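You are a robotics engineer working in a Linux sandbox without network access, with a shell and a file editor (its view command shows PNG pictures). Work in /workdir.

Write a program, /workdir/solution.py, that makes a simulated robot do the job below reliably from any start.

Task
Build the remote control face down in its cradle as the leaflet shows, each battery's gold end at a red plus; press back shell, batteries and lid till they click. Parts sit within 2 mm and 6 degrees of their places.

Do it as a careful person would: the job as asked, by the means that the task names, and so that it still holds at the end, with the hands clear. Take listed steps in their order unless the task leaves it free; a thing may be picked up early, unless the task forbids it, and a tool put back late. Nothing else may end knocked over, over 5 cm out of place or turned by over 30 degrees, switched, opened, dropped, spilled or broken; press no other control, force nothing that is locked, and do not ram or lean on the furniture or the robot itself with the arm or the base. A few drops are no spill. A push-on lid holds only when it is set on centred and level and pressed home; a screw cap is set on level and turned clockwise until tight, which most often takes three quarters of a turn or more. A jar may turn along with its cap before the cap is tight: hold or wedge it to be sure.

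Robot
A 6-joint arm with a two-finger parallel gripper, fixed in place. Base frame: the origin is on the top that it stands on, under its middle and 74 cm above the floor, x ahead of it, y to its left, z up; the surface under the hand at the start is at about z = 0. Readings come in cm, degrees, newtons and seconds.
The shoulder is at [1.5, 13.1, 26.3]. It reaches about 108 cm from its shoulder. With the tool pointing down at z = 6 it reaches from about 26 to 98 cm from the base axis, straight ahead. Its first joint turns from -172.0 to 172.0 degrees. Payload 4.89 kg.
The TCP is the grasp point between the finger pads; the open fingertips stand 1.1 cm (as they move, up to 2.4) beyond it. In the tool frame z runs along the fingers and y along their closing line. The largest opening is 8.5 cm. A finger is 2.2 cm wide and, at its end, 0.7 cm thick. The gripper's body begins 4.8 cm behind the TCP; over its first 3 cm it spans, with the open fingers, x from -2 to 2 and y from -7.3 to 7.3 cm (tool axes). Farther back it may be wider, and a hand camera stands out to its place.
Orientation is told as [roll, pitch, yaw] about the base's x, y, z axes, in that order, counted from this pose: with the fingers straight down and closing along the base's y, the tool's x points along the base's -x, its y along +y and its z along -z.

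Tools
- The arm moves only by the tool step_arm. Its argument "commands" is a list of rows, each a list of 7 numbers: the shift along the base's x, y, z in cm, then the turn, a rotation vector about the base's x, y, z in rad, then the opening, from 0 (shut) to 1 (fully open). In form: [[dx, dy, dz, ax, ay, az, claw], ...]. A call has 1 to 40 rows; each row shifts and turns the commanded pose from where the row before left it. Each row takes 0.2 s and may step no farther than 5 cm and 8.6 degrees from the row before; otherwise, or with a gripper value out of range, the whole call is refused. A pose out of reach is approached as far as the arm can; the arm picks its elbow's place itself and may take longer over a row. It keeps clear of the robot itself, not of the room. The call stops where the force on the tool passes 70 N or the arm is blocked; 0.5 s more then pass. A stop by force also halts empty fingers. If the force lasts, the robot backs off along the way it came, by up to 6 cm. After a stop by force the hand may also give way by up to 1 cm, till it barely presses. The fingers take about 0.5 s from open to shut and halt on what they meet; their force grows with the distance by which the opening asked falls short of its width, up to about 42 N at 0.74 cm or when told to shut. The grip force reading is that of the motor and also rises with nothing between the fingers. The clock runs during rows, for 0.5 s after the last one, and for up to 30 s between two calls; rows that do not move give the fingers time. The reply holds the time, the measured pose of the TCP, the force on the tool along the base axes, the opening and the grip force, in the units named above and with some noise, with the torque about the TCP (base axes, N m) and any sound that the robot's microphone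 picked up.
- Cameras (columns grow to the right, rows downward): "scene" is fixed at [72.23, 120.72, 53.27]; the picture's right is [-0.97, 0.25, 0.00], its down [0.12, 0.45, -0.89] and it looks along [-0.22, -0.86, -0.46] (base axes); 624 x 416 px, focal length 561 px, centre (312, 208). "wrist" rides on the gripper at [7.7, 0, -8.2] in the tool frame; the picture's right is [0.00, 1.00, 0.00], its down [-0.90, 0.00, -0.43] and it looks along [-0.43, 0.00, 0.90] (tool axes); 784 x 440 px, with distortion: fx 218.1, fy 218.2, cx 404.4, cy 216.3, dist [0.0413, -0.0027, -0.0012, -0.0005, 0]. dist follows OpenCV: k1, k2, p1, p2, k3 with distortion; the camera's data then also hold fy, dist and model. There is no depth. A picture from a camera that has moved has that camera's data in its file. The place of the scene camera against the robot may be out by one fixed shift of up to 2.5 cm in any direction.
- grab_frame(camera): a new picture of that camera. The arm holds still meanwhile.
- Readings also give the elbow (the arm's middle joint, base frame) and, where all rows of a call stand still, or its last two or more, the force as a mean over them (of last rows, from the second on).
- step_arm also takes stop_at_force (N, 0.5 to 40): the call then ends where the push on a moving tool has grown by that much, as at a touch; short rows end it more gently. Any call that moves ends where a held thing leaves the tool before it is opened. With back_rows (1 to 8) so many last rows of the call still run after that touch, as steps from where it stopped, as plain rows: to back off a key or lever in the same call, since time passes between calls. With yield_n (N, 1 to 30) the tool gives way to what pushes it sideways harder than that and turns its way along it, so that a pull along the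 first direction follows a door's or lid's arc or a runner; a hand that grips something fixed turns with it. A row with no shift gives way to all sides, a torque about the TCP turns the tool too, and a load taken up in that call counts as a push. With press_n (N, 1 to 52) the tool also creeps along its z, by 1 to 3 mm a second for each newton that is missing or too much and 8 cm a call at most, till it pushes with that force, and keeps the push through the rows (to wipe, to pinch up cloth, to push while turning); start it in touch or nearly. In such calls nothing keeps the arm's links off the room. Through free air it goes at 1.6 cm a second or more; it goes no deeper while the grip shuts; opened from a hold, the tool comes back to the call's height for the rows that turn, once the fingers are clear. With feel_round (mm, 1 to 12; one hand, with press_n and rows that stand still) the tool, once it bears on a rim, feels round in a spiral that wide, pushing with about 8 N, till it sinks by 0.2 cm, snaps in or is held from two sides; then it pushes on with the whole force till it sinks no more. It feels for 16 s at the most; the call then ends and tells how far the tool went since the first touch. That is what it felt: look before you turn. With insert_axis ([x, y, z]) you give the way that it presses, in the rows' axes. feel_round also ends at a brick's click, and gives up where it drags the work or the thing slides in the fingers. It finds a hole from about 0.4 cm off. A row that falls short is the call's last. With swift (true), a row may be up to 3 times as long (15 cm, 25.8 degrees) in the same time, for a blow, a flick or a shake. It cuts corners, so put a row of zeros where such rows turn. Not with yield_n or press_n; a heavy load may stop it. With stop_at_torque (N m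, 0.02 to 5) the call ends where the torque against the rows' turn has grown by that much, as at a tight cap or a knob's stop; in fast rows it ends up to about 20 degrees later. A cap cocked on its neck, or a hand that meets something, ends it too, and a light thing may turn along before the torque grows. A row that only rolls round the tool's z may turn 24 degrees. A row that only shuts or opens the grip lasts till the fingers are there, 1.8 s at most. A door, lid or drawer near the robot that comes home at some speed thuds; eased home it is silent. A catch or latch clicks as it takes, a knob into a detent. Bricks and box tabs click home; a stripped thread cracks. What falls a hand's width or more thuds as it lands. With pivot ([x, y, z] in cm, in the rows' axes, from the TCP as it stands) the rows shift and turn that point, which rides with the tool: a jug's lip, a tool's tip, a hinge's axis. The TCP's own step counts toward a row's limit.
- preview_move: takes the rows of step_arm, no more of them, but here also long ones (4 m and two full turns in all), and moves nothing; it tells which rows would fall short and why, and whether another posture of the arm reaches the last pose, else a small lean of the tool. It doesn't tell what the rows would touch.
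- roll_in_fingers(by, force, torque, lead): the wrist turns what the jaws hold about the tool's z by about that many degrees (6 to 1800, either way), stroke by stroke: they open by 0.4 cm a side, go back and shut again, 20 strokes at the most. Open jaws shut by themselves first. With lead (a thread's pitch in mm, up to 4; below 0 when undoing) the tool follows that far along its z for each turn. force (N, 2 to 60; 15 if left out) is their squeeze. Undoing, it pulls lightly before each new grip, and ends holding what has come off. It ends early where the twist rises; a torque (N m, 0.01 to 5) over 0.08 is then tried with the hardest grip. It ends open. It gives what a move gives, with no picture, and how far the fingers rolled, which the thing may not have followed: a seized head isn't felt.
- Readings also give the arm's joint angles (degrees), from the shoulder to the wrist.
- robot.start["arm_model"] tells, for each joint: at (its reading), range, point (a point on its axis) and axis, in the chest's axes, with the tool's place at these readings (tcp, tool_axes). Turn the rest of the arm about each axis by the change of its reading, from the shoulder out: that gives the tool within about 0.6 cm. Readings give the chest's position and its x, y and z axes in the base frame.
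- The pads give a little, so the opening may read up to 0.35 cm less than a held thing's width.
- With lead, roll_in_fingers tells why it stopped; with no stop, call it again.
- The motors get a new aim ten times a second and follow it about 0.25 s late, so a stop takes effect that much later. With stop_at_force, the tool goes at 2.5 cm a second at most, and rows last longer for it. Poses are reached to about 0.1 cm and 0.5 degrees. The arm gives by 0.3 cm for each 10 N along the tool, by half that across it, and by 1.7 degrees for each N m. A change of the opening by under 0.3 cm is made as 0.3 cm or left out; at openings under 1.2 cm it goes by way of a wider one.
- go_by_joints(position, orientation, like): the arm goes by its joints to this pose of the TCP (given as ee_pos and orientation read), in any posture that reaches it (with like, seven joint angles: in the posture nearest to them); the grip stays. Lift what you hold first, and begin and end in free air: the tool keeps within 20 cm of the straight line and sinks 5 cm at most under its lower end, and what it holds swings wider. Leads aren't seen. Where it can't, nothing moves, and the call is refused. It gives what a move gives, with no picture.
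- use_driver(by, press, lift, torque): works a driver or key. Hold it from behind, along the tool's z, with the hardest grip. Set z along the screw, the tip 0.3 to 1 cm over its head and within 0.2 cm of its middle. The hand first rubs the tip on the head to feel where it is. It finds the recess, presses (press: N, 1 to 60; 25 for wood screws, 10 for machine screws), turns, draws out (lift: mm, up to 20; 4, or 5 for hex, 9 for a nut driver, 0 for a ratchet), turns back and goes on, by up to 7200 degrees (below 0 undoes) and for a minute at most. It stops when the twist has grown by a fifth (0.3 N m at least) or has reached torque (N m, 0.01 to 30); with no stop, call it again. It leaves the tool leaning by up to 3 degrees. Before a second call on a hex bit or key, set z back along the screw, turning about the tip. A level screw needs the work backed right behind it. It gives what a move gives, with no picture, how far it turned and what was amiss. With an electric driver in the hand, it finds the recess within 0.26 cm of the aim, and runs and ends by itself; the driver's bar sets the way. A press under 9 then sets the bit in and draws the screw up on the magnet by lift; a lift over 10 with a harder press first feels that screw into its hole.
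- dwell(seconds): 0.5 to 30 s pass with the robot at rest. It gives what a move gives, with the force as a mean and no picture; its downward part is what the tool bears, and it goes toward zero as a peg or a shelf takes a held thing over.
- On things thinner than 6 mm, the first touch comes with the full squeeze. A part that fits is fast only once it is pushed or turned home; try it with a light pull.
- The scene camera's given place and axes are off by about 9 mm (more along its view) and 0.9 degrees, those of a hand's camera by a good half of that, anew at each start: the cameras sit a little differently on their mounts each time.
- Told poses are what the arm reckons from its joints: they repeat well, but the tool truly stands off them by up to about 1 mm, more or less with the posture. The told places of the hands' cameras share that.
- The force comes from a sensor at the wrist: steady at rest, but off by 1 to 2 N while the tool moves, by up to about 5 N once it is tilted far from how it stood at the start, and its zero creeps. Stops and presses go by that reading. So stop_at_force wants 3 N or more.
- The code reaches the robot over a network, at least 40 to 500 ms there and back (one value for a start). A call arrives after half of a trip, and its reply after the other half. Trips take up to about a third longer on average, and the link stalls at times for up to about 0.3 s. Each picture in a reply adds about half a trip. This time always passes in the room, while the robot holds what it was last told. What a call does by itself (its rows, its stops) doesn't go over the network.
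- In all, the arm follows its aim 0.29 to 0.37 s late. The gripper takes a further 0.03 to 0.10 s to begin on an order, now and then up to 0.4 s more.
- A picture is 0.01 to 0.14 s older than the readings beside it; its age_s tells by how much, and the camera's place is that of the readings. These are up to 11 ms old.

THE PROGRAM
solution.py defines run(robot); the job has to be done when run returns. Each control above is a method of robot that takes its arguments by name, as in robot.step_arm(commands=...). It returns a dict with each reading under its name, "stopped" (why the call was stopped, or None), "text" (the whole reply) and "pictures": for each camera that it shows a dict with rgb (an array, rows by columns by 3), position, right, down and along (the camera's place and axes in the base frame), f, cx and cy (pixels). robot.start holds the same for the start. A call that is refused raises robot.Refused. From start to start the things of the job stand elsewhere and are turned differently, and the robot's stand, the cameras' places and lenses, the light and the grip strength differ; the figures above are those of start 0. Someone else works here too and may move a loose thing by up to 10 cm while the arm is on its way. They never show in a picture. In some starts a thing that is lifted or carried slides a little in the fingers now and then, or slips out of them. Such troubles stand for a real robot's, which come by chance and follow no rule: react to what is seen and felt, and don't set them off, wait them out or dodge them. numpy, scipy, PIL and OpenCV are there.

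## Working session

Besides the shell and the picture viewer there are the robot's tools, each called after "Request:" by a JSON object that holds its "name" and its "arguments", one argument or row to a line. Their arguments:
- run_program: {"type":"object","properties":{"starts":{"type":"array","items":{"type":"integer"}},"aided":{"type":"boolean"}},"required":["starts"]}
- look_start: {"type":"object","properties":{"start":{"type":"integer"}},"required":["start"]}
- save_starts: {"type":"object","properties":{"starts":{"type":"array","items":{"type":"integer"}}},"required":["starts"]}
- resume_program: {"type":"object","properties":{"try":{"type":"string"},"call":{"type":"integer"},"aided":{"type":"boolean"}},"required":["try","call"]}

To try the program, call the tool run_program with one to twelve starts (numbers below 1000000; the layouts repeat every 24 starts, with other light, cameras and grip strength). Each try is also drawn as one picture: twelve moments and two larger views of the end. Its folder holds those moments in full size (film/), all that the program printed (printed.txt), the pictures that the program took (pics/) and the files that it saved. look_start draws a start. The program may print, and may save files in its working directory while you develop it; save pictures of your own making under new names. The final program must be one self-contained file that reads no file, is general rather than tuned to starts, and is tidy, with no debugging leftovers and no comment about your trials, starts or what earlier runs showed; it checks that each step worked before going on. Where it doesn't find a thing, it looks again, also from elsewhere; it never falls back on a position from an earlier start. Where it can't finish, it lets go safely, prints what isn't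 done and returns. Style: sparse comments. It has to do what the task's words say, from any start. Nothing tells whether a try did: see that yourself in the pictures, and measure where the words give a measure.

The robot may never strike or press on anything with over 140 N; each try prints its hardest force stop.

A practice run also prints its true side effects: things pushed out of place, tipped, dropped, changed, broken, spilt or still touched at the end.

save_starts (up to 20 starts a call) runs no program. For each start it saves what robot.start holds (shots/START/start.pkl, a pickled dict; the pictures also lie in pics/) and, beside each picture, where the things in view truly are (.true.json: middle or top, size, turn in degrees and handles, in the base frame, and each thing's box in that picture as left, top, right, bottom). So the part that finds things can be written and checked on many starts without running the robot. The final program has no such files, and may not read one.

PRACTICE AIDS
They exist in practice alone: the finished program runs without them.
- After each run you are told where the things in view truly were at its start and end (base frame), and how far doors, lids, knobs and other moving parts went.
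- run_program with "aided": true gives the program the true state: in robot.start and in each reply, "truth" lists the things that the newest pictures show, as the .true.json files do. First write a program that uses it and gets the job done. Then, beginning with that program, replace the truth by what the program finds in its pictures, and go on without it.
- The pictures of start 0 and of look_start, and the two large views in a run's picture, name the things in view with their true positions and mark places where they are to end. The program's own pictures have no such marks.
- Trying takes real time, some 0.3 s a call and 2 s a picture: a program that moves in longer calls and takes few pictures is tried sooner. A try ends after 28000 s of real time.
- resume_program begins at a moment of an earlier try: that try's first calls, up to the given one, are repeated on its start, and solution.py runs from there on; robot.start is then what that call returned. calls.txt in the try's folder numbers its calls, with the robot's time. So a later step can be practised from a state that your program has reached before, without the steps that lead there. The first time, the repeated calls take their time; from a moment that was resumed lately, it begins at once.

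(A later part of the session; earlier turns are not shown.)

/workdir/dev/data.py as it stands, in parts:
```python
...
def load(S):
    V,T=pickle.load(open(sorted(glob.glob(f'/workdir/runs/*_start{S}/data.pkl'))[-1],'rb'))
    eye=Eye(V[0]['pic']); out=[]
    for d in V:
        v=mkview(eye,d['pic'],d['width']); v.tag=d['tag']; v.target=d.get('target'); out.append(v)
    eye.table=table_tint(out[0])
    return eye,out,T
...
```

```bash
cd /workdir/src && cat f_world.py g_find.py h_station.py; cat ../dev/collect.py ../dev/data.py ../dev/view.py
```

```text
from e_arm import *  # dev


# ---------------------------------------------------------------- moving about the station

TABLE = Shape().box(300, 300, 50, 0, -1, 0, 'table').done()
HIGH = 4.5


def hand_balls(width):
    """Centres and radii of balls that cover the hand, in the tool's axes."""
    tip = tip_of(width)
    pairs = [(0, width / 2 + 0.35, tip - 0.9, 1.3), (0, width / 2 + 0.7, tip - 3, 1.4),
             (0, width / 2 + 1.3, tip - 6, 2.2), (0, 4.6, -8.5, 2.6)]
    return np.array([(x, k * y, z, r) for x, y, z, r in pairs for k in SIDES]
                    + [(0, 0, -11, 4.2), (0, 0, -17, 4.2), (-4.4, 0, -11, 2.8), (8.4, 0, -9.8, 2.2)])


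def relief(bodies, T, size, scale):
    """How far along T's z the first surface lies, on a grid round T's origin."""
    far = 600.0
    back = inv(backed(T, far))
    reach = np.hypot(*size) / 2
    near = [(s, back @ P) for s, P in bodies
            if np.hypot(*apply(back @ P, s.middle)[:2]) < reach + np.linalg.norm(s.high - s.middle)]
    w, h = (int(n * scale) for n in size)
    nearness = render(near, far * scale, np.array([w - 1, h - 1]) / 2, (w, h))[1]
    return 1 / np.maximum(nearness, 0.5 / far) - far


class Mover(Arm):
    """The arm, keeping clear of the leaflets and of what lies on the table."""

    def __init__(self, robot):
        super().__init__(robot)
        self.leaflets, self.load = [], np.zeros((0, 4))
        self.home = np.array([55.0, 5.0, 40.0])

    def room(self, T, width=None):
        """Least distance of hand, load and wrist from the leaflets; below 0 also where the pose is out of reach."""
        posture = self.posture(T)
        if not posture:
            return -1.0
        balls = np.vstack([hand_balls(self.opening if width is None else width), self.load])
        points = np.vstack([apply(T, balls[:, :3]), posture[2]])
        radii = np.r_[balls[:, 3], np.full(len(posture[2]), 5.0)]
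        least = (points[:, 2] - radii)[6:12].min() - 1
        for P in self.leaflets:
            q = apply(inv(P @ pose(R=turn('x', SLOPE))), points)
            away = q - np.clip(q, (-22, -5, -14), (22, 30.6, 0))
            least = min(least, (np.linalg.norm(away, axis=1) - radii).min())
        return least

    def lowest(self, T):
        balls = np.vstack([hand_balls(self.opening), self.load])
        return (apply(T, balls[:, :3])[:, 2] - balls[:, 3]).min()

    def travel(self, goal):
        """Goes through free air, by way of home as far as that is needed."""
        for attempt in range(3):
            ends = [self.aim, goal]
            room = min(2.0, *(self.room(T) - 0.05 for T in ends))
            floor = min(HIGH, *(self.lowest(T) - 0.05 for T in ends))
            for share in (0, 0.08, 0.2, 0.4, 0.7, 1)[2 * attempt:]:
                via = [pose(T[:3, 3] + share * (self.home - T[:3, 3]), T[:3, :3]) for T in ends]
                stops = [self.aim, *via, goal] if share else ends
                path = [T for A, B in zip(stops, stops[1:]) for T in self.line(A, B)]
                if all(self.room(T) > room and self.lowest(T) > floor for T in path):
                    break
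            else:
                raise Trouble('no free way for the arm')
            if self.follow(path):
                return
        raise Trouble('the arm did not get to where it was sent')

    def stance(self, place, target, yaw):
        """A free pose of the tool from which the camera, at about that place, sees the target."""
        for shift in (0, 2, 4, 7, 11, 16):
            at = place + shift * unit(self.home - place)
            for spin in (0, 30, -30, 60, -60, 180, 90, -90, 135, -135):
                ahead, _, below = turn('z', -yaw - spin) @ (target - at)
                for tip in (0, -10, 10, -22):
                    T = downward(0, 0, 0, yaw + spin, 9 - np.degrees(np.arctan2(ahead, -below)) + tip)
                    T[:3, 3] = at - T[:3, :3] @ MOUNT[:3, 3]
                    x, _, z = apply(inv(T @ MOUNT), target)
                    if abs(x) < 0.8 * z and T[2, 2] < -0.7 and self.room(T) > 2 and self.lowest(T) > HIGH - 1:
                        return T
        raise Trouble('no place to look from')

    def look_at(self, target, yaw, back=0.0, side=0.0, height=13.5):
        self.travel(self.stance(target + turn('z', yaw) @ (-back, side, height), target, yaw))
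        return self.look()
from f_world import *  # dev


# ---------------------------------------------------------------- finding shapes in pictures

# Log brightness, red - blue and green - magenta against the table top, then the spreads of brightness and of hue.
PAINTS = {
    'table': (0, 0, 0, 0.45, 0.06), 'wood': (0.15, 0.93, 0.05, 0.45, 0.1), 'slate': (-0.35, 0.15, 0.01, 0.4, 0.05),
    'white': (0.55, 0.31, 0, 0.35, 0.05), 'grey': (0.3, 0.2, 0, 0.3, 0.05), 'black': (-1.2, 0.28, 0, 0.5, 0.12),
    'navy': (-0.5, -0.29, 0.03, 0.4, 0.1), 'orange': (-0.1, 1.65, -0.05, 0.4, 0.2), 'green': (-0.55, 0, 0.66, 0.4, 0.14),
    'ruby': (-1.3, 0.95, -0.38, 0.5, 0.22), 'pink': (0.1, 0.85, -0.36, 0.3, 0.1), 'gold': (-0.3, 1.6, 0.4, 0.6, 0.22),
    'yellow': (0.35, 1.8, 0.55, 0.3, 0.22), 'red': (-0.1, 1.1, -0.38, 0.5, 0.25), 'steel': (0.2, 0.3, 0, 0.6, 0.07)}
GROUNDS = ('table', 'wood', 'slate', 'white', 'black')
OPPONENT = np.float32([[1 / 3, 1 / 3, 1 / 3], [1, 0, -1], [-0.5, 1, -0.5]])


def tints(image):
    return cv2.transform(np.log(np.maximum(image, 0) + 6), OPPONENT)


def table_tint(view):
    """The blue of the table top as this camera shows it."""
    t = tints(blur(view.rgb.astype(np.float32), 1.5))[:240:3, ::3].reshape(-1, 3)
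    t = t[t[:, 0] > np.median(t[:, 0]) - 0.7]
    blue = np.percentile(t[:, 1], 6)
    for _ in range(4):
        tint = np.median(t[np.abs(t[:, 1] - blue) < 0.09], 0)
        blue = tint[1]
    return tint


def misfit(tint, paint):
    *mean, bright, hue = PAINTS[paint]
    d = (tint - np.float32(mean)) / np.float32([bright, hue, 0.7 * hue])
    return 3 * np.log1p(total(d * d) / 5) + np.float32(np.log(bright * hue * hue))


def edges(tint):
    """Edge directions as doubled-angle vectors, near unit length where the edge is clear."""
    tint = blur(tint * np.float32([1, 0.6, 0.6]), 0.8)
    gx, gy = (cv2.Sobel(tint, -1, *d, scale=0.125) for d in ((1, 0), (0, 1)))
    xx, yy = total(gx * gx), total(gy * gy)
    return np.dstack([xx - yy, 2 * total(gx * gy)]) / (xx + yy + 0.03 ** 2)[..., None]


class Plan:
    """A view redrawn from straight above, on a level grid round a point."""

    def __init__(self, view, spot, half, scale, known=()):
        self.spot, self.scale, self.n = spot, scale, int(half * scale)
        offset = view.lens[:3, 3] - spot
        self.back = inv(pose(view.lens[:3, 3], np.diag([1.0, -1, -1])))
        self.f, self.centre = scale * offset[2], self.n + scale * offset[:2] * (1, -1)
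        self.drift = -scale * offset[:2] * (1, -1) / offset[2]
        steps = np.arange(-self.n, self.n + 1) / scale
        self.points = spot + np.dstack([*np.meshgrid(steps, -steps), np.zeros((len(steps),) * 2)])
        detail = view.eye.f[0] / np.linalg.norm(offset) / scale
        image, self.valid = view.sample(*view.project(self.points), max(0.6, 0.45 * detail))
        self.valid &= view.clear_of_hand(self.points)
        self.tint = tints(image) - view.eye.table
        self.edges = edges(self.tint) * cv2.erode(self.valid.astype(np.uint8), np.ones((5, 5)))[..., None]
        self.misfits = {}
        tone, _ = render([(s, self.back @ T) for s, T in known], self.f, self.centre, self.valid.shape)
        self.known = tone, np.array([''] + [p for s, _ in known for p in s.paints])

    def odds(self, paint):
        """From -1 to 1, how much more a pixel looks like the paint than like a background."""
        for p in (paint, *GROUNDS):
            if p not in self.misfits:
                self.misfits[p] = misfit(self.tint, p)
        rival = np.min([self.misfits[p] for p in GROUNDS if p != paint], 0)
        odds = np.tanh(0.4 * (rival - self.misfits[paint])) * self.valid
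        tone, paints = self.known
        taken = cv2.dilate((paints == paint)[tone].astype(np.uint8), np.ones((3, 3))) > 0
        return np.where(taken, np.minimum(odds, 0), odds).astype(np.float32)

    def seek(self, shape):
        self.shape, self.paints = shape, sorted(set(shape.paints) - {'steel'})
        odds = [self.odds(p) for p in self.paints]
        self.cues = [*odds, np.maximum(odds[self.paints.index(shape.lead)], 0), *cv2.split(self.edges)]
        self.index = np.array([-1] + [self.paints.index(p) if p != 'steel' else -1 for p in shape.paints])
        return self

    def match(self, T, reach):
        """The shape's score for shifts from T of up to reach pixels."""
        shape, P = self.shape, self.back @ T
        q = apply(P, shape.corners)
        q = self.f * q[:, :2] / q[:, 2:] + self.centre
        low = np.floor(q.min(0)).astype(int) - 5
        w, h = np.ceil(q.max(0)).astype(int) + 6 - low
        tone, near = render([(shape, P)], self.f, self.centre - low, (w, h))
        inside = tone > 0
        look = np.float32([(0, 0, 0)] + [PAINTS[p][:3] for p in shape.paints])
        look[shape.tones + 1, 0] += 0.35 * (shape.normal @ T[2, :3] - 1)
        tint = look[tone]
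        tint[inside, 0] -= np.minimum(0.6 * (1 / near[inside] - 1 / near.max()), 0.3)
        outline = edges(tint)
        masks = [(self.index[tone] == i).astype(np.float32) for i in range(len(self.paints))]
        shares = [m.sum() ** 0.5 for m in masks]
        ring = cv2.dilate(inside.astype(np.float32), np.ones((9, 9))) - cv2.dilate(inside.astype(np.float32), None)
        stencil = [m / max(s * sum(shares), 1) for m, s in zip(masks, shares)] + [-0.7 * ring / ring.sum()] \
            + list(cv2.split(outline / (outline ** 2).sum()))
        score = 0
        for cue, weights in zip(self.cues, stencil):
            window = cv2.warpAffine(cue, np.float32([[1, 0, reach - low[0]], [0, 1, reach - low[1]]]),
                                    (w + 2 * reach, h + 2 * reach), flags=cv2.INTER_NEAREST)
            score = score + cv2.matchTemplate(window, weights, cv2.TM_CCORR)
        return score / 2


def spots(shape, views, height, size, scale, half, known=()):
    """Places where the views show a blot of the shape's leading paint, best first."""
    found = []
    for view in views:
        plan = Plan(view, np.r_[(view.lens[:3, 3] + 0.3 * half * view.lens[:3, 2])[:2], height], half, scale, known)
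        odds = np.maximum(plan.odds(shape.lead), 0)
        blot = blur(odds, size * scale) - blur(odds + 0.3 * ~plan.valid.astype(bool), 2.2 * size * scale).astype(np.float32)
        peaks = (blot >= cv2.dilate(blot, np.ones((2 * int(1.5 * size * scale) + 1,) * 2))) & (blot > 0.02)
        found += zip(blot[peaks], plan.points[peaks])
    kept = []
    for _, p in sorted(found, key=lambda f: -f[0]):
        if all(np.linalg.norm(p - q) > 2 * size + 1 for q in kept):
            kept.append(p)
    return kept


def search(shape, turns, spot, views, reach, scale, rises=(0,), known=()):
    """For each orientation, the best pose near spot and its score; best first."""
    half = reach + np.linalg.norm(shape.high - shape.middle) + 2
    plans = [Plan(view, spot, half, scale, known).seek(shape) for view in views]
    n, found = int(reach * scale), []
    shifts = np.round([[p.drift * dz for p in plans] for dz in rises]).astype(int)
    extra = int(np.abs(shifts).max())
    for R in turns:
        T = pose(spot - R @ shape.middle, R)
        maps = [p.match(T, n + extra) for p in plans]
        scores = np.array([sum(m[y:y + 2 * n + 1, x:x + 2 * n + 1] for m, (x, y) in zip(maps, row + extra))
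                           for row in shifts]) / len(plans)
        k, i, j = np.unravel_index(scores.argmax(), scores.shape)
        found.append((scores.max(), pose(((j - n) / scale, (n - i) / scale, rises[k])) @ T))
    return sorted(found, key=lambda f: -f[0])


def spins(step, middle=0.0, span=360):
    return [turn('z', middle + a) for a in np.arange(-span / 2, span / 2, step) + step / 2]


def leaflet_feet(views, middle, yaw):
    """Poses of the leaflets near a place, told by the straight white edge that each stands on."""
    scale = 2
    plans = [Plan(view, np.r_[middle[:2], 0], 90, scale) for view in views]
    seen = [p.valid * (np.hypot(*(p.points - v.lens[:3, 3]).T[:2]).T < 1.3 * v.lens[2, 3]) for p, v in zip(plans, views)]
    blue = sum(s * np.clip(p.tint[..., 1] / 0.12 - 1, -1, 1) for p, s in zip(plans, seen)) / np.maximum(sum(seen), 1)
    white = sum(s * p.odds('white') for p, s in zip(plans, seen)) / np.maximum(sum(seen), 1)
    steps = np.arange(-26 * scale, 26 * scale + 1) / scale
    grid = np.stack(np.meshgrid(steps, -steps), -1)
    angles, scores = yaw + np.arange(-30, 31, 2), []
    for angle in angles:
        x, y = (grid @ turn('z', angle)[:2, :2]).transpose(2, 0, 1)
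        sheet, before = (np.abs(x) < 21) & (y > 0) & (y < 1.6), (np.abs(x) < 21) & (y < 0) & (y > -1.6)
        beside = (np.abs(np.abs(x) - 23) < 2) & (y > 0) & (y < 1.6)
        scores.append(cv2.filter2D(white, -1, 0.4 * (sheet / sheet.sum() - before / before.sum()))
                      - cv2.filter2D(blue, -1, 0.2 * beside / beside.sum()))
    scores, points, found = np.array(scores), plans[0].points, []
    scores[:, (points - middle) @ turn('z', yaw)[:, 1] < 6] = 0
    while scores.max() > 0.45 and len(found) < 4:
        k, i, j = np.unravel_index(scores.argmax(), scores.shape)
        found.append(flat(*points[i, j], angles[k]))
        scores[:, np.linalg.norm(points - points[i, j], axis=2) < 38] = 0
    return found
from g_find import *  # dev


# ---------------------------------------------------------------- the station

class Station(Mover):
    """Finds the fixed things, and sets the camera right against them."""

    def __init__(self, robot):
        super().__init__(robot)
        self.cradle, self.trays, self.survey = None, [], []

    @property
    def fixtures(self):
        return [(CRADLE, self.cradle), *zip(TRAYS, self.trays)]

    def find_trays(self):
        self.move(raised(self.aim, 42 - self.aim[2, 3]))
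        views, seen = [], []
        for bearing in (20, -25, 0, 55, -60):
            self.travel(downward(*turn('z', bearing) @ (52, 0, 42), bearing - 90, 8))
            views.append(self.look())
            if self.eye.table is None:
                self.eye.table = table_tint(views[0])
            for spot in spots(TRAYS[1], views[-1:], 0.8, 6, 1.5, 60)[:4]:
                seen.append(search(TRAYS[1], spins(3, 0, 180), spot, views[-1:], 5, 2.5)[0])
            pairs = [(a + b, A, B) for a, A in seen for b, B in seen
                     if min(a, b) > 0.45 and 26 < gap(A, B)[0] < 46 and np.hypot(*B[:2, 3]) < 95
                     and np.hypot(*A[:2, 3]) < np.hypot(*B[:2, 3])]
            if len(views) < 2 or not pairs:
                continue
            pair = max(pairs, key=lambda p: p[0])[1:]
            for A, B in (pair, pair[::-1]):
                x, y, _ = A[:3, 3] - B[:3, 3]
                yaw = np.degrees(np.arctan2(y, x))
                self.cradle = flat(*(A[:2, 3] + B[:2, 3]) / 2, 0, yaw)
                self.trays = [flat(*T[:2, 3], 0, yaw + wrap(2 * (yaw_of(T) - yaw)) / 2) for T in (A, B)]
                self.leaflets = leaflet_feet(views, self.cradle[:3, 3], yaw)
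                if any(np.linalg.norm((inv(self.cradle) @ L)[:2, 3] - (0, 16)) < 12 for L in self.leaflets):
                    return views
        raise Trouble('the parts boards and the leaflet are not to be seen')

    def find_station(self):
        overviews = self.find_trays()
        middle, yaw = apply(self.cradle, (0, 0, 1.2)), yaw_of(self.cradle)
        self.home = apply(self.cradle, (0, -10, 32))
        views = [self.look_at(middle, yaw + 90, 3, 0, 24)]
        score, self.cradle = search(CRADLE, spins(2, yaw, 30), middle, views, 4, 5)[0]
        if score < 0.15:
            raise Trouble('the cradle is not to be seen')
        self.trays = [search(s, spins(1, yaw_of(T), 10), apply(T, s.middle), views, 2, 4)[0][1]
                      for s, T in zip(TRAYS, self.trays)]
        middle, yaw = apply(self.cradle, (0, 0, 1.2)), yaw_of(self.cradle)
        views += [self.look_at(middle, yaw + spin, back, 0, height)
                  for spin, back, height in ((0, 1, 16), (0, 10, 12), (180, 10, 12), (180, 1, 16))]
        self.cradle, *self.trays = calibrate(self.eye, self.fixtures, views, zooms=(0.2, 0.4, 0.8))
        self.close_views = views
        self.survey = [views[0]] + [self.look_at(apply(self.cradle, (x, y, 0)), yaw + 90, 3, 0, 26)
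                                    for x, y in ((-26, 8), (-26, -16), (0, -18), (0, 10), (24, 8), (24, -16))]
        self.leaflets = leaflet_feet(overviews + self.survey, middle, yaw)
import sys; sys.path[:0]=['/workdir/src']
from h_station import *
import pickle
np.set_printoptions(precision=2,suppress=True,linewidth=200)
def collect(robot):
    V=[]; truth={}
    def note(r):
        for t in r['truth']: truth[t['name'],tuple(np.round(t['centre'][:2]))]=t
    class R:
        start=robot.start
        def __getattr__(s,k): return getattr(robot,k)
        def grab_frame(s,**k):
            r=robot.grab_frame(**k); note(r); n=len(V)
            V.append(dict(tag=s.tag or 'station',pic=r['pictures']['wrist'],width=a.width,target=s.target)); return r
        tag=None; target=None
    r=R(); a=Station(r); note(robot.start)
    try:
        a.find_station(); C=a.cradle; yaw=yaw_of(C)
        names=('front shell','display frame','display','key mat','temperature rocker','power key','infrared window','circuit board','back shell','black battery','battery lid')
        parts=[t for t in truth.values() if t['name'] in names]
        parts.sort(key=lambda t:apply(inv(C),t['centre'])[0],reverse=True)
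        for t in parts:
            c=np.array(t['centre']); big='shell' in t['name']; r.tag=t['name']; r.target=c
            for b,s in ((2.5,-5.5),(2.5,5.5),(9,0)):
                try: a.look_at(c,yaw+90,b,s,15 if big else 12.5)
                except Trouble as e: print(t['name'],c,e)
    finally:
        pickle.dump((V,list(truth.values())),open('data.pkl','wb'))
        pickle.dump(dict(fix=a.eye.fix,cradle=a.cradle,trays=a.trays,leaflets=a.leaflets),open('station.pkl','wb'))
import sys; sys.path[:0]=['/workdir/src','/workdir/dev']
from g_find import *
import pickle,glob,time
from view import sheet,lab,crop
np.set_printoptions(precision=2,suppress=True,linewidth=200)
def mkview(eye,pic,width=8.5):
    v=View(eye,pic); v.tool=v.told@inv(MOUNT); v.width=width; v.hand=[(hand_shape(width,.15),v.tool)]; return v
def load(S):
    V,T=pickle.load(open(sorted(glob.glob(f'/workdir/runs/*_start{S}/data.pkl'))[-1],'rb'))
    eye=Eye(V[0]['pic']); out=[]
    for d in V:
        v=mkview(eye,d['pic'],d['width']); v.tag=d['tag']; v.target=d.get('target'); out.append(v)
    eye.table=table_tint(out[0])
    return eye,out,T
def overlay(v,bodies,zoom=3,gain=1.4,size=None,pts=None,margin=14):
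    pt=Patch(v,apply(bodies[0][1],bodies[0][0].corners) if pts is None else pts,zoom,margin); t,_=pt.draw(bodies)
    im,_=v.sample(*v.eye.pixels(pt.x,pt.y)); im=np.clip(255*(gain*np.maximum(im[:,:,::-1],0)/255)**.7,0,255).astype(np.uint8)
    e=np.zeros(t.shape,bool); e[:-1,:-1]=(t[1:,:-1]!=t[:-1,:-1])|(t[:-1,1:]!=t[:-1,:-1])
    im[e]=(.45*im[e]+.55*np.array([255,0,255])).astype(np.uint8)
    if size:
        o=np.zeros((size[1],size[0],3),np.uint8); k=min(1,size[0]/im.shape[1],size[1]/im.shape[0]); im=cv2.resize(im,None,fx=k,fy=k,interpolation=cv2.INTER_AREA)[:size[1],:size[0]]; o[:im.shape[0],:im.shape[1]]=im; im=o
    return im
def pp(T): return '(%.2f %.2f %.2f y%.1f t%.1f)'%(*T[:3,3],yaw_of(T),tilt_of(T))
import pickle, cv2, numpy as np
def proj(p,X):
    X=np.asarray(X,float)-p['position']; z=X@p['along']; x=X@p['right']/z; y=X@p['down']/z
    k1,k2,p1,p2,_=p.get('dist',[0]*5); r=x*x+y*y; g=1+k1*r+k2*r*r
    return np.stack([p['cx']+p['f']*(x*g+2*p1*x*y+p2*(r+2*x*x)),p['cy']+p.get('fy',p['f'])*(y*g+p1*(r+2*y*y)+2*p2*x*y)],-1)
def crop(im,c,w,h,k,gam=1.0,gain=1.0):
    M=np.array([[k,0,-k*c[0]+w/2],[0,k,-k*c[1]+h/2]],float)
    o=cv2.warpAffine(im[:,:,::-1],M,(w,h),flags=cv2.INTER_CUBIC)
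    return np.clip(255*(gain*o/255.)**gam,0,255).astype(np.uint8)
def sheet(ims,n,path):
    ims=list(ims)
    while len(ims)%n: ims.append(ims[0]*0)
    cv2.imwrite(path,np.vstack([np.hstack(ims[i:i+n]) for i in range(0,len(ims),n)]))
def lab(im,t):
    im=np.ascontiguousarray(im); cv2.putText(im,str(t),(4,16),0,.55,(0,255,255),1,cv2.LINE_AA); return im
```

View /workdir/start0/pics/000_scene.png

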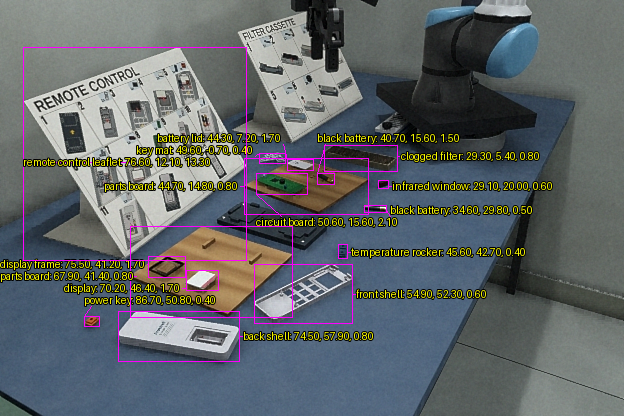

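```bash
cd /workdir && python - <<'E'
import re
p='src/h_station.py'; s=open(p).read()
s=s.replace("if any(np.linalg.norm((inv(self.cradle) @ L)[:2, 3] - (0, 16)) < 12 for L in self.leaflets):","if any((np.abs((inv(self.cradle) @ L)[:2, 3] - (0, 18)) < (24, 11)).all() for L in self.leaflets):")
open(p,'w').write(s)
E
cat solution.py; ls runs; python - <<'E'
import json
t=json.load(open('/workdir/shots/0/pics/000_scene.true.json')) if False else None
import glob
print(glob.glob('/workdir/shots/0/**',recursive=True))
E
```

```text
import sys; sys.path.insert(0,'/workdir/dev')
from collect import *
def run(robot): collect(robot)
002_start1
004_start0
006_start216
007_start216
008_start216
009_start216
010_start0
011_start1
011_start2
011_start3
011_start4
012_start25
012_start26
012_start28
012_start30
012_start35
012_start37
012_start42
012_start43
['/workdir/shots/0/', '/workdir/shots/0/start.pkl', '/workdir/shots/0/pics', '/workdir/shots/0/pics/000_wrist.true.json', '/workdir/shots/0/pics/000_scene.png', '/workdir/shots/0/pics/000_wrist.json', '/workdir/shots/0/pics/000_scene.json', '/workdir/shots/0/pics/000_scene.true.json', '/workdir/shots/0/pics/000_wrist.png']
```

Request:
{"name": "run_program", "arguments": {
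  "starts": [29,30,31,32,33,34,36,38,39],
  "aided": true
}}

```text
start 29: the program ran to its end; ended at 152 s after 99 calls; force stops 0; side effects: none; picture: runs/013_start29/film.png
truly, at the start (base frame, cm): front shell middle [43.3, 48.5, 1.0], turned -142.0 degrees; display frame middle [67.3, 41.9, 1.7], turned -134.0 degrees; display middle [61.7, 46.9, 1.7], turned -129.0 degrees; key mat middle [39.8, 32.0, 0.4], turned 144.0 degrees; temperature rocker middle [83.7, 28.3, 0.4], turned 107.0 degrees; power key middle [68.6, 18.2, 0.4], turned 165.0 degrees; infrared window middle [35.3, 22.3, 0.6], turned -11.0 degrees; circuit board middle [52.9, 10.5, 2.1], turned -125.0 degrees; back shell middle [87.7, 43.7, 0.8], turned -91.0 degrees; black battery middle [38.9, 10.6, 1.3], turned 126.0 degrees; black battery middle [32.7, 31.6, 0.5], turned -130.0 degrees; battery lid middle [49.7, 0.5, 1.7], turned -123.0 degrees; parts board middle [59.8, 41.6, 0.8], turned -131.0 degrees
truly, at the end (base frame, cm): front shell middle [43.3, 48.5, 1.0], turned -142.0 degrees; display frame middle [67.3, 41.9, 1.7], turned -134.0 degrees; display middle [61.7, 46.9, 1.7], turned -129.0 degrees; key mat middle [39.8, 32.0, 0.4], turned 144.0 degrees; temperature rocker middle [83.7, 28.3, 0.4], turned 107.0 degrees; power key middle [68.6, 18.2, 0.4], turned 165.0 degrees; infrared window middle [35.3, 22.3, 0.6], turned -11.0 degrees; circuit board middle [52.9, 10.5, 2.1], turned -125.0 degrees; back shell middle [87.7, 43.7, 0.8], turned -91.0 degrees; black battery middle [38.9, 10.6, 1.3], turned 126.0 degrees; black battery middle [32.7, 31.6, 0.5], turned -130.0 degrees; battery lid middle [49.7, 0.5, 1.7], turned -123.0 degrees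; louvre bracket middle [105.5, 61.1, 2.3], turned -135.0 degrees; parts board middle [59.8, 41.6, 0.8], turned -131.0 degrees; louvre bracket middle [109.0, 64.6, 2.3], turned -135.0 degrees; parts block middle [99.2, 71.0, 1.4], turned -135.0 degrees

start 30: the program ran to its end; ended at 122 s after 99 calls; force stops 0; side effects: none; picture: runs/013_start30/film.png
truly, at the start (base frame, cm): front shell middle [79.4, 51.9, 2.2], turned -159.0 degrees; display frame middle [75.2, 35.1, 1.7], turned -138.0 degrees; display middle [69.9, 40.4, 1.7], turned -133.0 degrees; key mat middle [23.4, 26.1, 0.4], turned 71.0 degrees; temperature rocker middle [51.6, 38.9, 0.4], turned -84.0 degrees; power key middle [54.3, 54.2, 0.4], turned 20.0 degrees; infrared window middle [39.1, 30.4, 0.6], turned -89.0 degrees; circuit board middle [49.7, 13.0, 2.1], turned -137.0 degrees; back shell middle [84.7, 45.8, 0.8], turned -126.0 degrees; black battery middle [39.2, 8.9, 1.3], turned 141.0 degrees; black battery middle [35.3, 1.0, 0.5], turned -124.0 degrees; battery lid middle [44.5, 3.9, 1.7], turned -135.0 degrees; parts board middle [43.9, 11.5, 0.8], turned -135.0 degrees; parts board middle [67.7, 35.3, 0.8], turned -135.0 degrees
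truly, at the end (base frame, cm): front shell middle [79.4, 51.9, 2.2], turned -159.0 degrees; display frame middle [75.2, 35.1, 1.7], turned -138.0 degrees; display middle [69.9, 40.4, 1.7], turned -133.0 degrees; key mat middle [23.4, 26.1, 0.4], turned 71.0 degrees; temperature rocker middle [51.6, 38.9, 0.4], turned -84.0 degrees; power key middle [54.3, 54.2, 0.4], turned 20.0 degrees; infrared window middle [39.1, 30.4, 0.6], turned -89.0 degrees; circuit board middle [49.7, 13.0, 2.1], turned -137.0 degrees; back shell middle [84.7, 45.8, 0.8], turned -126.0 degrees; black battery middle [41.4, 11.0, 1.3], turned 140.0 degrees; black battery middle [35.3, 1.0, 0.5], turned -124.0 degrees; battery lid middle [44.5, 3.9, 1.7], turned -135.0 degrees; parts board middle [67.7, 35.3, 0.8], turned -135.0 degrees; brass thumb nut middle [94.5, 72.0, 2.2], turned -135.0 degrees; louvre bracket middle [105.5, 61.1, 2.3], turned -135.0 degrees; parts block middle [99.2, 71.0, 1.4], turned -135.0 degrees

start 31: the program ran to its end; ended at 143 s after 99 calls; force stops 0; side effects: none; picture: runs/013_start31/film.png
truly, at the start (base frame, cm): front shell middle [57.3, 24.2, 2.2], turned 127.0 degrees; display frame middle [71.7, 31.5, 1.7], turned -138.0 degrees; display middle [66.4, 36.8, 1.7], turned -133.0 degrees; key mat middle [30.4, 23.7, 0.4], turned -46.0 degrees; temperature rocker middle [43.6, 36.5, 0.4], turned -42.0 degrees; power key middle [45.3, 44.0, 0.4], turned -99.0 degrees; infrared window middle [46.8, -0.8, 0.6], turned 45.0 degrees; circuit board middle [46.1, 9.5, 2.1], turned -137.0 degrees; back shell middle [84.2, 43.9, 0.8], turned -55.0 degrees; black battery middle [36.3, 12.1, 1.3], turned -61.0 degrees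; black battery middle [37.6, -8.9, 0.5], turned -38.0 degrees; battery lid middle [40.9, 0.4, 1.7], turned -135.0 degrees
truly, at the end (base frame, cm): front shell middle [57.3, 24.2, 2.2], turned 127.0 degrees; display frame middle [71.7, 31.5, 1.7], turned -138.0 degrees; display middle [66.4, 36.8, 1.7], turned -133.0 degrees; key mat middle [30.4, 23.7, 0.4], turned -46.0 degrees; temperature rocker middle [43.6, 36.5, 0.4], turned -42.0 degrees; power key middle [45.3, 44.0, 0.4], turned -99.0 degrees; infrared window middle [46.8, -0.8, 0.6], turned 45.0 degrees; circuit board middle [46.1, 9.5, 2.1], turned -137.0 degrees; back shell middle [84.2, 43.9, 0.8], turned -55.0 degrees; black battery middle [32.3, 7.6, 1.3], turned 133.0 degrees; black battery middle [37.6, -8.9, 0.5], turned -38.0 degrees; battery lid middle [40.9, 0.4, 1.7], turned -135.0 degrees; louvre bracket middle [102.0, 57.6, 2.3], turned -135.0 degrees; parts board middle [64.1, 31.7, 0.8], turned -135.0 degrees; swing motor middle [98.8, 64.3, 2.0], turned -135.0 degrees; brass thumb nut middle [90.9, 68.4, 2.2], turned -135.0 degrees

start 32: the program ran to its end; ended at 118 s after 99 calls; force stops 0; side effects: none; picture: runs/013_start32/film.png
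truly, at the start (base frame, cm): front shell middle [81.3, 43.3, 2.2], turned -111.0 degrees; display frame middle [71.3, 38.3, 1.7], turned -133.0 degrees; display middle [65.5, 43.2, 1.7], turned -128.0 degrees; key mat middle [28.8, 25.9, 0.4], turned 121.0 degrees; temperature rocker middle [43.4, 37.5, 0.4], turned 75.0 degrees; power key middle [56.9, 31.8, 1.2], turned 51.0 degrees; infrared window middle [33.9, 1.7, 0.6], turned 86.0 degrees; circuit board middle [44.6, 18.4, 2.1], turned -136.0 degrees; back shell middle [80.1, 48.5, 0.8], turned -150.0 degrees; black battery middle [36.2, 15.5, 1.5], turned -134.0 degrees; black battery middle [17.2, 21.7, 0.5], turned 91.0 degrees; battery lid middle [39.5, 9.2, 1.7], turned -134.0 degrees; remote control leaflet middle [63.9, 0.0, 13.3], turned -128.0 degrees; filter cassette leaflet middle [30.6, -34.8, 13.3], turned -135.0 degrees; clogged filter middle [25.7, 1.8, 0.8], turned -45.0 degrees; black thumb nut middle [15.8, -5.9, 5.0], turned -135.0 degrees
truly, at the end (base frame, cm): front shell middle [81.3, 43.3, 2.2], turned -111.0 degrees; display frame middle [71.3, 38.3, 1.7], turned -133.0 degrees; display middle [65.5, 43.2, 1.7], turned -128.0 degrees; key mat middle [28.8, 25.9, 0.4], turned 121.0 degrees; temperature rocker middle [43.4, 37.5, 0.4], turned 75.0 degrees; power key middle [56.9, 31.8, 1.2], turned 51.0 degrees; infrared window middle [36.7, -3.0, 0.6], turned 88.0 degrees; circuit board middle [44.6, 18.4, 2.1], turned -136.0 degrees; back shell middle [80.1, 48.5, 0.8], turned -150.0 degrees; black battery middle [36.2, 15.5, 1.5], turned -134.0 degrees; black battery middle [17.2, 21.7, 0.5], turned 91.0 degrees; battery lid middle [39.5, 9.2, 1.7], turned -134.0 degrees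; parts board middle [63.7, 37.9, 0.8], turned -130.0 degrees; louvre bracket middle [102.0, 64.6, 2.3], turned -135.0 degrees; parts block middle [95.6, 74.5, 1.4], turned -135.0 degrees; louvre bracket middle [105.5, 68.2, 2.3], turned -135.0 degrees

start 33: the program ran to its end; ended at 160 s after 99 calls; force stops 0; side effects: none; picture: runs/013_start33/film.png
truly, at the start (base frame, cm): front shell middle [52.2, 42.3, 1.5], turned -116.0 degrees; display frame middle [72.2, 36.6, 1.7], turned -143.0 degrees; display middle [67.4, 42.3, 1.7], turned -138.0 degrees; key mat middle [36.3, 30.9, 0.4], turned -28.0 degrees; temperature rocker middle [64.5, 5.3, 0.4], turned 159.0 degrees; infrared window middle [34.3, 1.9, 0.6], turned 111.0 degrees; circuit board middle [53.2, 9.5, 2.1], turned -137.0 degrees; back shell middle [82.2, 50.7, 0.8], turned 44.0 degrees; black battery middle [57.2, -1.3, 0.5], turned 103.0 degrees; black battery middle [41.6, -5.7, 0.5], turned -115.0 degrees; battery lid middle [48.0, 0.3, 1.7], turned -135.0 degrees; remote control leaflet middle [81.7, 1.3, 13.3], turned -138.0 degrees; filter cassette leaflet middle [37.7, -41.9, 13.3], turned -135.0 degrees; parts board middle [47.4, 8.0, 0.8], turned -135.0 degrees; clogged filter middle [32.8, -5.2, 0.8], turned -45.0 degrees; black thumb nut middle [22.9, -13.0, 5.0], turned -135.0 degrees
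truly, at the end (base frame, cm): front shell middle [52.2, 42.3, 1.5], turned -116.0 degrees; display frame middle [72.2, 36.6, 1.7], turned -143.0 degrees; display middle [67.4, 42.3, 1.7], turned -138.0 degrees; key mat middle [36.3, 30.9, 0.4], turned -28.0 degrees; temperature rocker middle [64.5, 5.3, 0.4], turned 159.0 degrees; infrared window middle [34.3, 1.9, 0.6], turned 111.0 degrees; circuit board middle [53.2, 9.5, 2.1], turned -137.0 degrees; back shell middle [82.2, 50.7, 0.8], turned 44.0 degrees; black battery middle [57.2, -1.3, 0.5], turned 103.0 degrees; black battery middle [41.6, -5.7, 0.5], turned -115.0 degrees; battery lid middle [48.0, 0.3, 1.7], turned -135.0 degrees; parts board middle [64.7, 37.5, 0.8], turned -140.0 degrees; brass thumb nut middle [98.0, 68.4, 2.2], turned -135.0 degrees; parts block middle [102.7, 67.4, 1.4], turned -135.0 degrees; louvre bracket middle [109.0, 57.5, 2.3], turned -135.0 degrees; swing motor middle [105.9, 64.3, 2.0], turned -135.0 degrees

start 34: the program ran to its end; ended at 140 s after 99 calls; force stops 0; side effects: none; picture: runs/013_start34/film.png
truly, at the start (base frame, cm): front shell middle [71.3, 51.1, 2.2], turned 154.0 degrees; display frame middle [70.7, 31.8, 1.7], turned -147.0 degrees; display middle [66.4, 37.9, 1.7], turned -142.0 degrees; key mat middle [36.1, 15.1, 1.2], turned -17.0 degrees; temperature rocker middle [62.4, 14.1, 0.4], turned -49.0 degrees; power key middle [62.3, 31.7, 1.2], turned -57.0 degrees; infrared window middle [30.6, 22.2, 0.6], turned -174.0 degrees; circuit board middle [46.1, 9.5, 2.1], turned -137.0 degrees; back shell middle [75.4, 48.5, 0.8], turned -115.0 degrees; black battery middle [37.7, 6.7, 1.5], turned -135.0 degrees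; black battery middle [54.8, -11.3, 0.5], turned 85.0 degrees; battery lid middle [40.9, 0.4, 1.7], turned -135.0 degrees
truly, at the end (base frame, cm): front shell middle [71.3, 51.1, 2.2], turned 154.0 degrees; display frame middle [70.7, 31.8, 1.7], turned -147.0 degrees; display middle [66.4, 37.9, 1.7], turned -142.0 degrees; key mat middle [36.1, 15.1, 1.2], turned -17.0 degrees; temperature rocker middle [62.4, 14.1, 0.4], turned -49.0 degrees; power key middle [62.3, 31.7, 1.2], turned -57.0 degrees; infrared window middle [30.6, 22.2, 0.6], turned -174.0 degrees; circuit board middle [46.1, 9.5, 2.1], turned -137.0 degrees; back shell middle [75.4, 48.5, 0.8], turned -115.0 degrees; black battery middle [37.7, 6.7, 1.5], turned -135.0 degrees; black battery middle [54.8, -11.3, 0.5], turned 85.0 degrees; battery lid middle [40.9, 0.4, 1.7], turned -135.0 degrees; parts board middle [63.3, 33.2, 0.8], turned -144.0 degrees; brass thumb nut middle [90.9, 68.4, 2.2], turned -135.0 degrees; louvre bracket middle [102.0, 57.6, 2.3], turned -135.0 degrees; parts block middle [95.6, 67.5, 1.4], turned -135.0 degrees

start 36: the program ran to its end; ended at 128 s after 99 calls; force stops 0; side effects: none; picture: runs/013_start36/film.png
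truly, at the start (base frame, cm): front shell middle [40.4, 28.7, 0.6], turned 97.0 degrees; display frame middle [75.2, 28.0, 1.7], turned -138.0 degrees; display middle [69.9, 33.3, 1.7], turned -133.0 degrees; key mat middle [45.5, 16.5, 1.2], turned -20.0 degrees; temperature rocker middle [88.0, 30.4, 0.4], turned -176.0 degrees; power key middle [52.8, 12.1, 0.4], turned 34.0 degrees; infrared window middle [41.4, 23.7, 0.6], turned 87.0 degrees; circuit board middle [49.7, 6.0, 2.1], turned -137.0 degrees; back shell middle [72.8, 52.1, 0.8], turned 101.0 degrees; black battery middle [34.0, 4.6, 1.3], turned -31.0 degrees; black battery middle [30.9, -1.9, 0.5], turned -171.0 degrees; battery lid middle [44.5, -3.2, 1.7], turned -135.0 degrees; filter cassette leaflet middle [34.1, -45.5, 13.3], turned -135.0 degrees; clogged filter middle [29.3, -8.8, 0.8], turned -45.0 degrees; parts board middle [43.9, 4.4, 0.8], turned -135.0 degrees; remote control leaflet middle [79.4, 0.1, 13.3], turned -121.0 degrees
truly, at the end (base frame, cm): front shell middle [40.4, 28.7, 0.6], turned 97.0 degrees; display frame middle [75.2, 28.0, 1.7], turned -138.0 degrees; display middle [69.9, 33.3, 1.7], turned -133.0 degrees; key mat middle [45.5, 16.5, 1.2], turned -20.0 degrees; temperature rocker middle [88.0, 30.4, 0.4], turned -176.0 degrees; power key middle [52.8, 12.1, 0.4], turned 34.0 degrees; infrared window middle [41.4, 23.7, 0.6], turned 87.0 degrees; circuit board middle [49.7, 6.0, 2.1], turned -137.0 degrees; back shell middle [72.8, 52.1, 0.8], turned 101.0 degrees; black battery middle [34.0, 4.6, 1.3], turned -31.0 degrees; black battery middle [30.9, -1.9, 0.5], turned -171.0 degrees; battery lid middle [44.5, -3.2, 1.7], turned -135.0 degrees;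 crank middle [89.8, 69.7, 3.8], turned -135.0 degrees; parts board middle [67.7, 28.2, 0.8], turned -135.0 degrees; brass thumb nut middle [94.5, 64.9, 2.2], turned -135.0 degrees; parts block middle [99.1, 63.9, 1.4], turned -135.0 degrees

start 38: the program ran to its end; ended at 153 s after 99 calls; force stops 0; side effects: none; picture: runs/013_start38/film.png
truly, at the start (base frame, cm): front shell middle [61.3, 25.6, 2.1], turned -29.0 degrees; display frame middle [78.8, 31.5, 1.7], turned -138.0 degrees; display middle [73.5, 36.8, 1.7], turned -133.0 degrees; key mat middle [36.4, 17.9, 0.9], turned -159.0 degrees; temperature rocker middle [48.7, 31.7, 0.4], turned 33.0 degrees; power key middle [64.4, 53.6, 0.4], turned 83.0 degrees; infrared window middle [28.8, 16.9, 0.6], turned -3.0 degrees; circuit board middle [50.5, 10.8, 2.1], turned -141.0 degrees; back shell middle [85.3, 44.0, 0.8], turned -135.0 degrees; black battery middle [46.3, 9.8, 1.3], turned -178.0 degrees; black battery middle [46.4, -10.1, 0.5], turned 49.0 degrees; battery lid middle [44.7, 2.1, 1.7], turned -139.0 degrees
truly, at the end (base frame, cm): front shell middle [61.3, 25.6, 2.1], turned -29.0 degrees; display frame middle [78.8, 31.5, 1.7], turned -138.0 degrees; display middle [73.5, 36.8, 1.7], turned -133.0 degrees; key mat middle [36.4, 17.9, 0.9], turned -159.0 degrees; temperature rocker middle [48.7, 31.7, 0.4], turned 33.0 degrees; power key middle [64.4, 53.6, 0.4], turned 83.0 degrees; infrared window middle [28.8, 16.9, 0.6], turned -3.0 degrees; circuit board middle [50.5, 10.8, 2.1], turned -141.0 degrees; back shell middle [85.3, 44.0, 0.8], turned -135.0 degrees; black battery middle [46.3, 9.8, 1.3], turned -178.0 degrees; black battery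 middle [46.4, -10.1, 0.5], turned 49.0 degrees; battery lid middle [44.7, 2.1, 1.7], turned -139.0 degrees; parts board middle [71.2, 31.7, 0.8], turned -135.0 degrees; louvre bracket middle [109.0, 57.5, 2.3], turned -135.0 degrees; swing motor middle [105.9, 64.3, 2.0], turned -135.0 degrees; parts block middle [102.7, 67.4, 1.4], turned -135.0 degrees

start 39: the program ran to its end; ended at 163 s after 99 calls; force stops 0; side effects: none; picture: runs/013_start39/film.png
truly, at the start (base frame, cm): front shell middle [74.0, 46.8, 1.4], turned -103.0 degrees; display frame middle [82.6, 34.7, 1.7], turned -137.0 degrees; display middle [77.2, 39.9, 1.7], turned -132.0 degrees; key mat middle [43.1, 35.6, 0.4], turned -32.0 degrees; temperature rocker middle [68.1, 30.3, 1.2], turned 145.0 degrees; power key middle [52.5, 33.7, 0.4], turned -9.0 degrees; infrared window middle [44.0, -0.5, 0.6], turned -84.0 degrees; circuit board middle [57.2, 11.2, 2.1], turned -141.0 degrees; back shell middle [77.0, 60.8, 0.8], turned 3.0 degrees; black battery middle [46.2, 9.8, 1.3], turned -145.0 degrees; black battery middle [32.6, 10.1, 0.5], turned 0.0 degrees; battery lid middle [51.4, 2.4, 1.7], turned -139.0 degrees; parts board middle [51.4, 10.1, 0.8], turned -139.0 degrees; clogged filter middle [36.3, -1.7, 0.8], turned -45.0 degrees; parts board middle [75.0, 34.7, 0.8], turned -134.0 degrees
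truly, at the end (base frame, cm): front shell middle [74.0, 46.8, 1.4], turned -103.0 degrees; display frame middle [82.6, 34.7, 1.7], turned -137.0 degrees; display middle [77.2, 39.9, 1.7], turned -132.0 degrees; key mat middle [34.4, 34.3, 0.4], turned -28.0 degrees; temperature rocker middle [68.1, 30.3, 1.2], turned 145.0 degrees; power key middle [52.5, 33.7, 0.4], turned -9.0 degrees; circuit board middle [57.2, 11.2, 2.1], turned -141.0 degrees; back shell middle [77.0, 60.8, 0.8], turned 3.0 degrees; black battery middle [46.2, 9.8, 1.3], turned -145.0 degrees; black battery middle [32.6, 10.1, 0.5], turned 0.0 degrees; battery lid middle [51.4, 2.4, 1.7], turned -139.0 degrees; parts board middle [75.0, 34.7, 0.8], turned -134.0 degrees; parts block middle [106.2, 71.0, 1.4], turned -135.0 degrees; louvre bracket middle [112.6, 61.1, 2.3], turned -135.0 degrees
```

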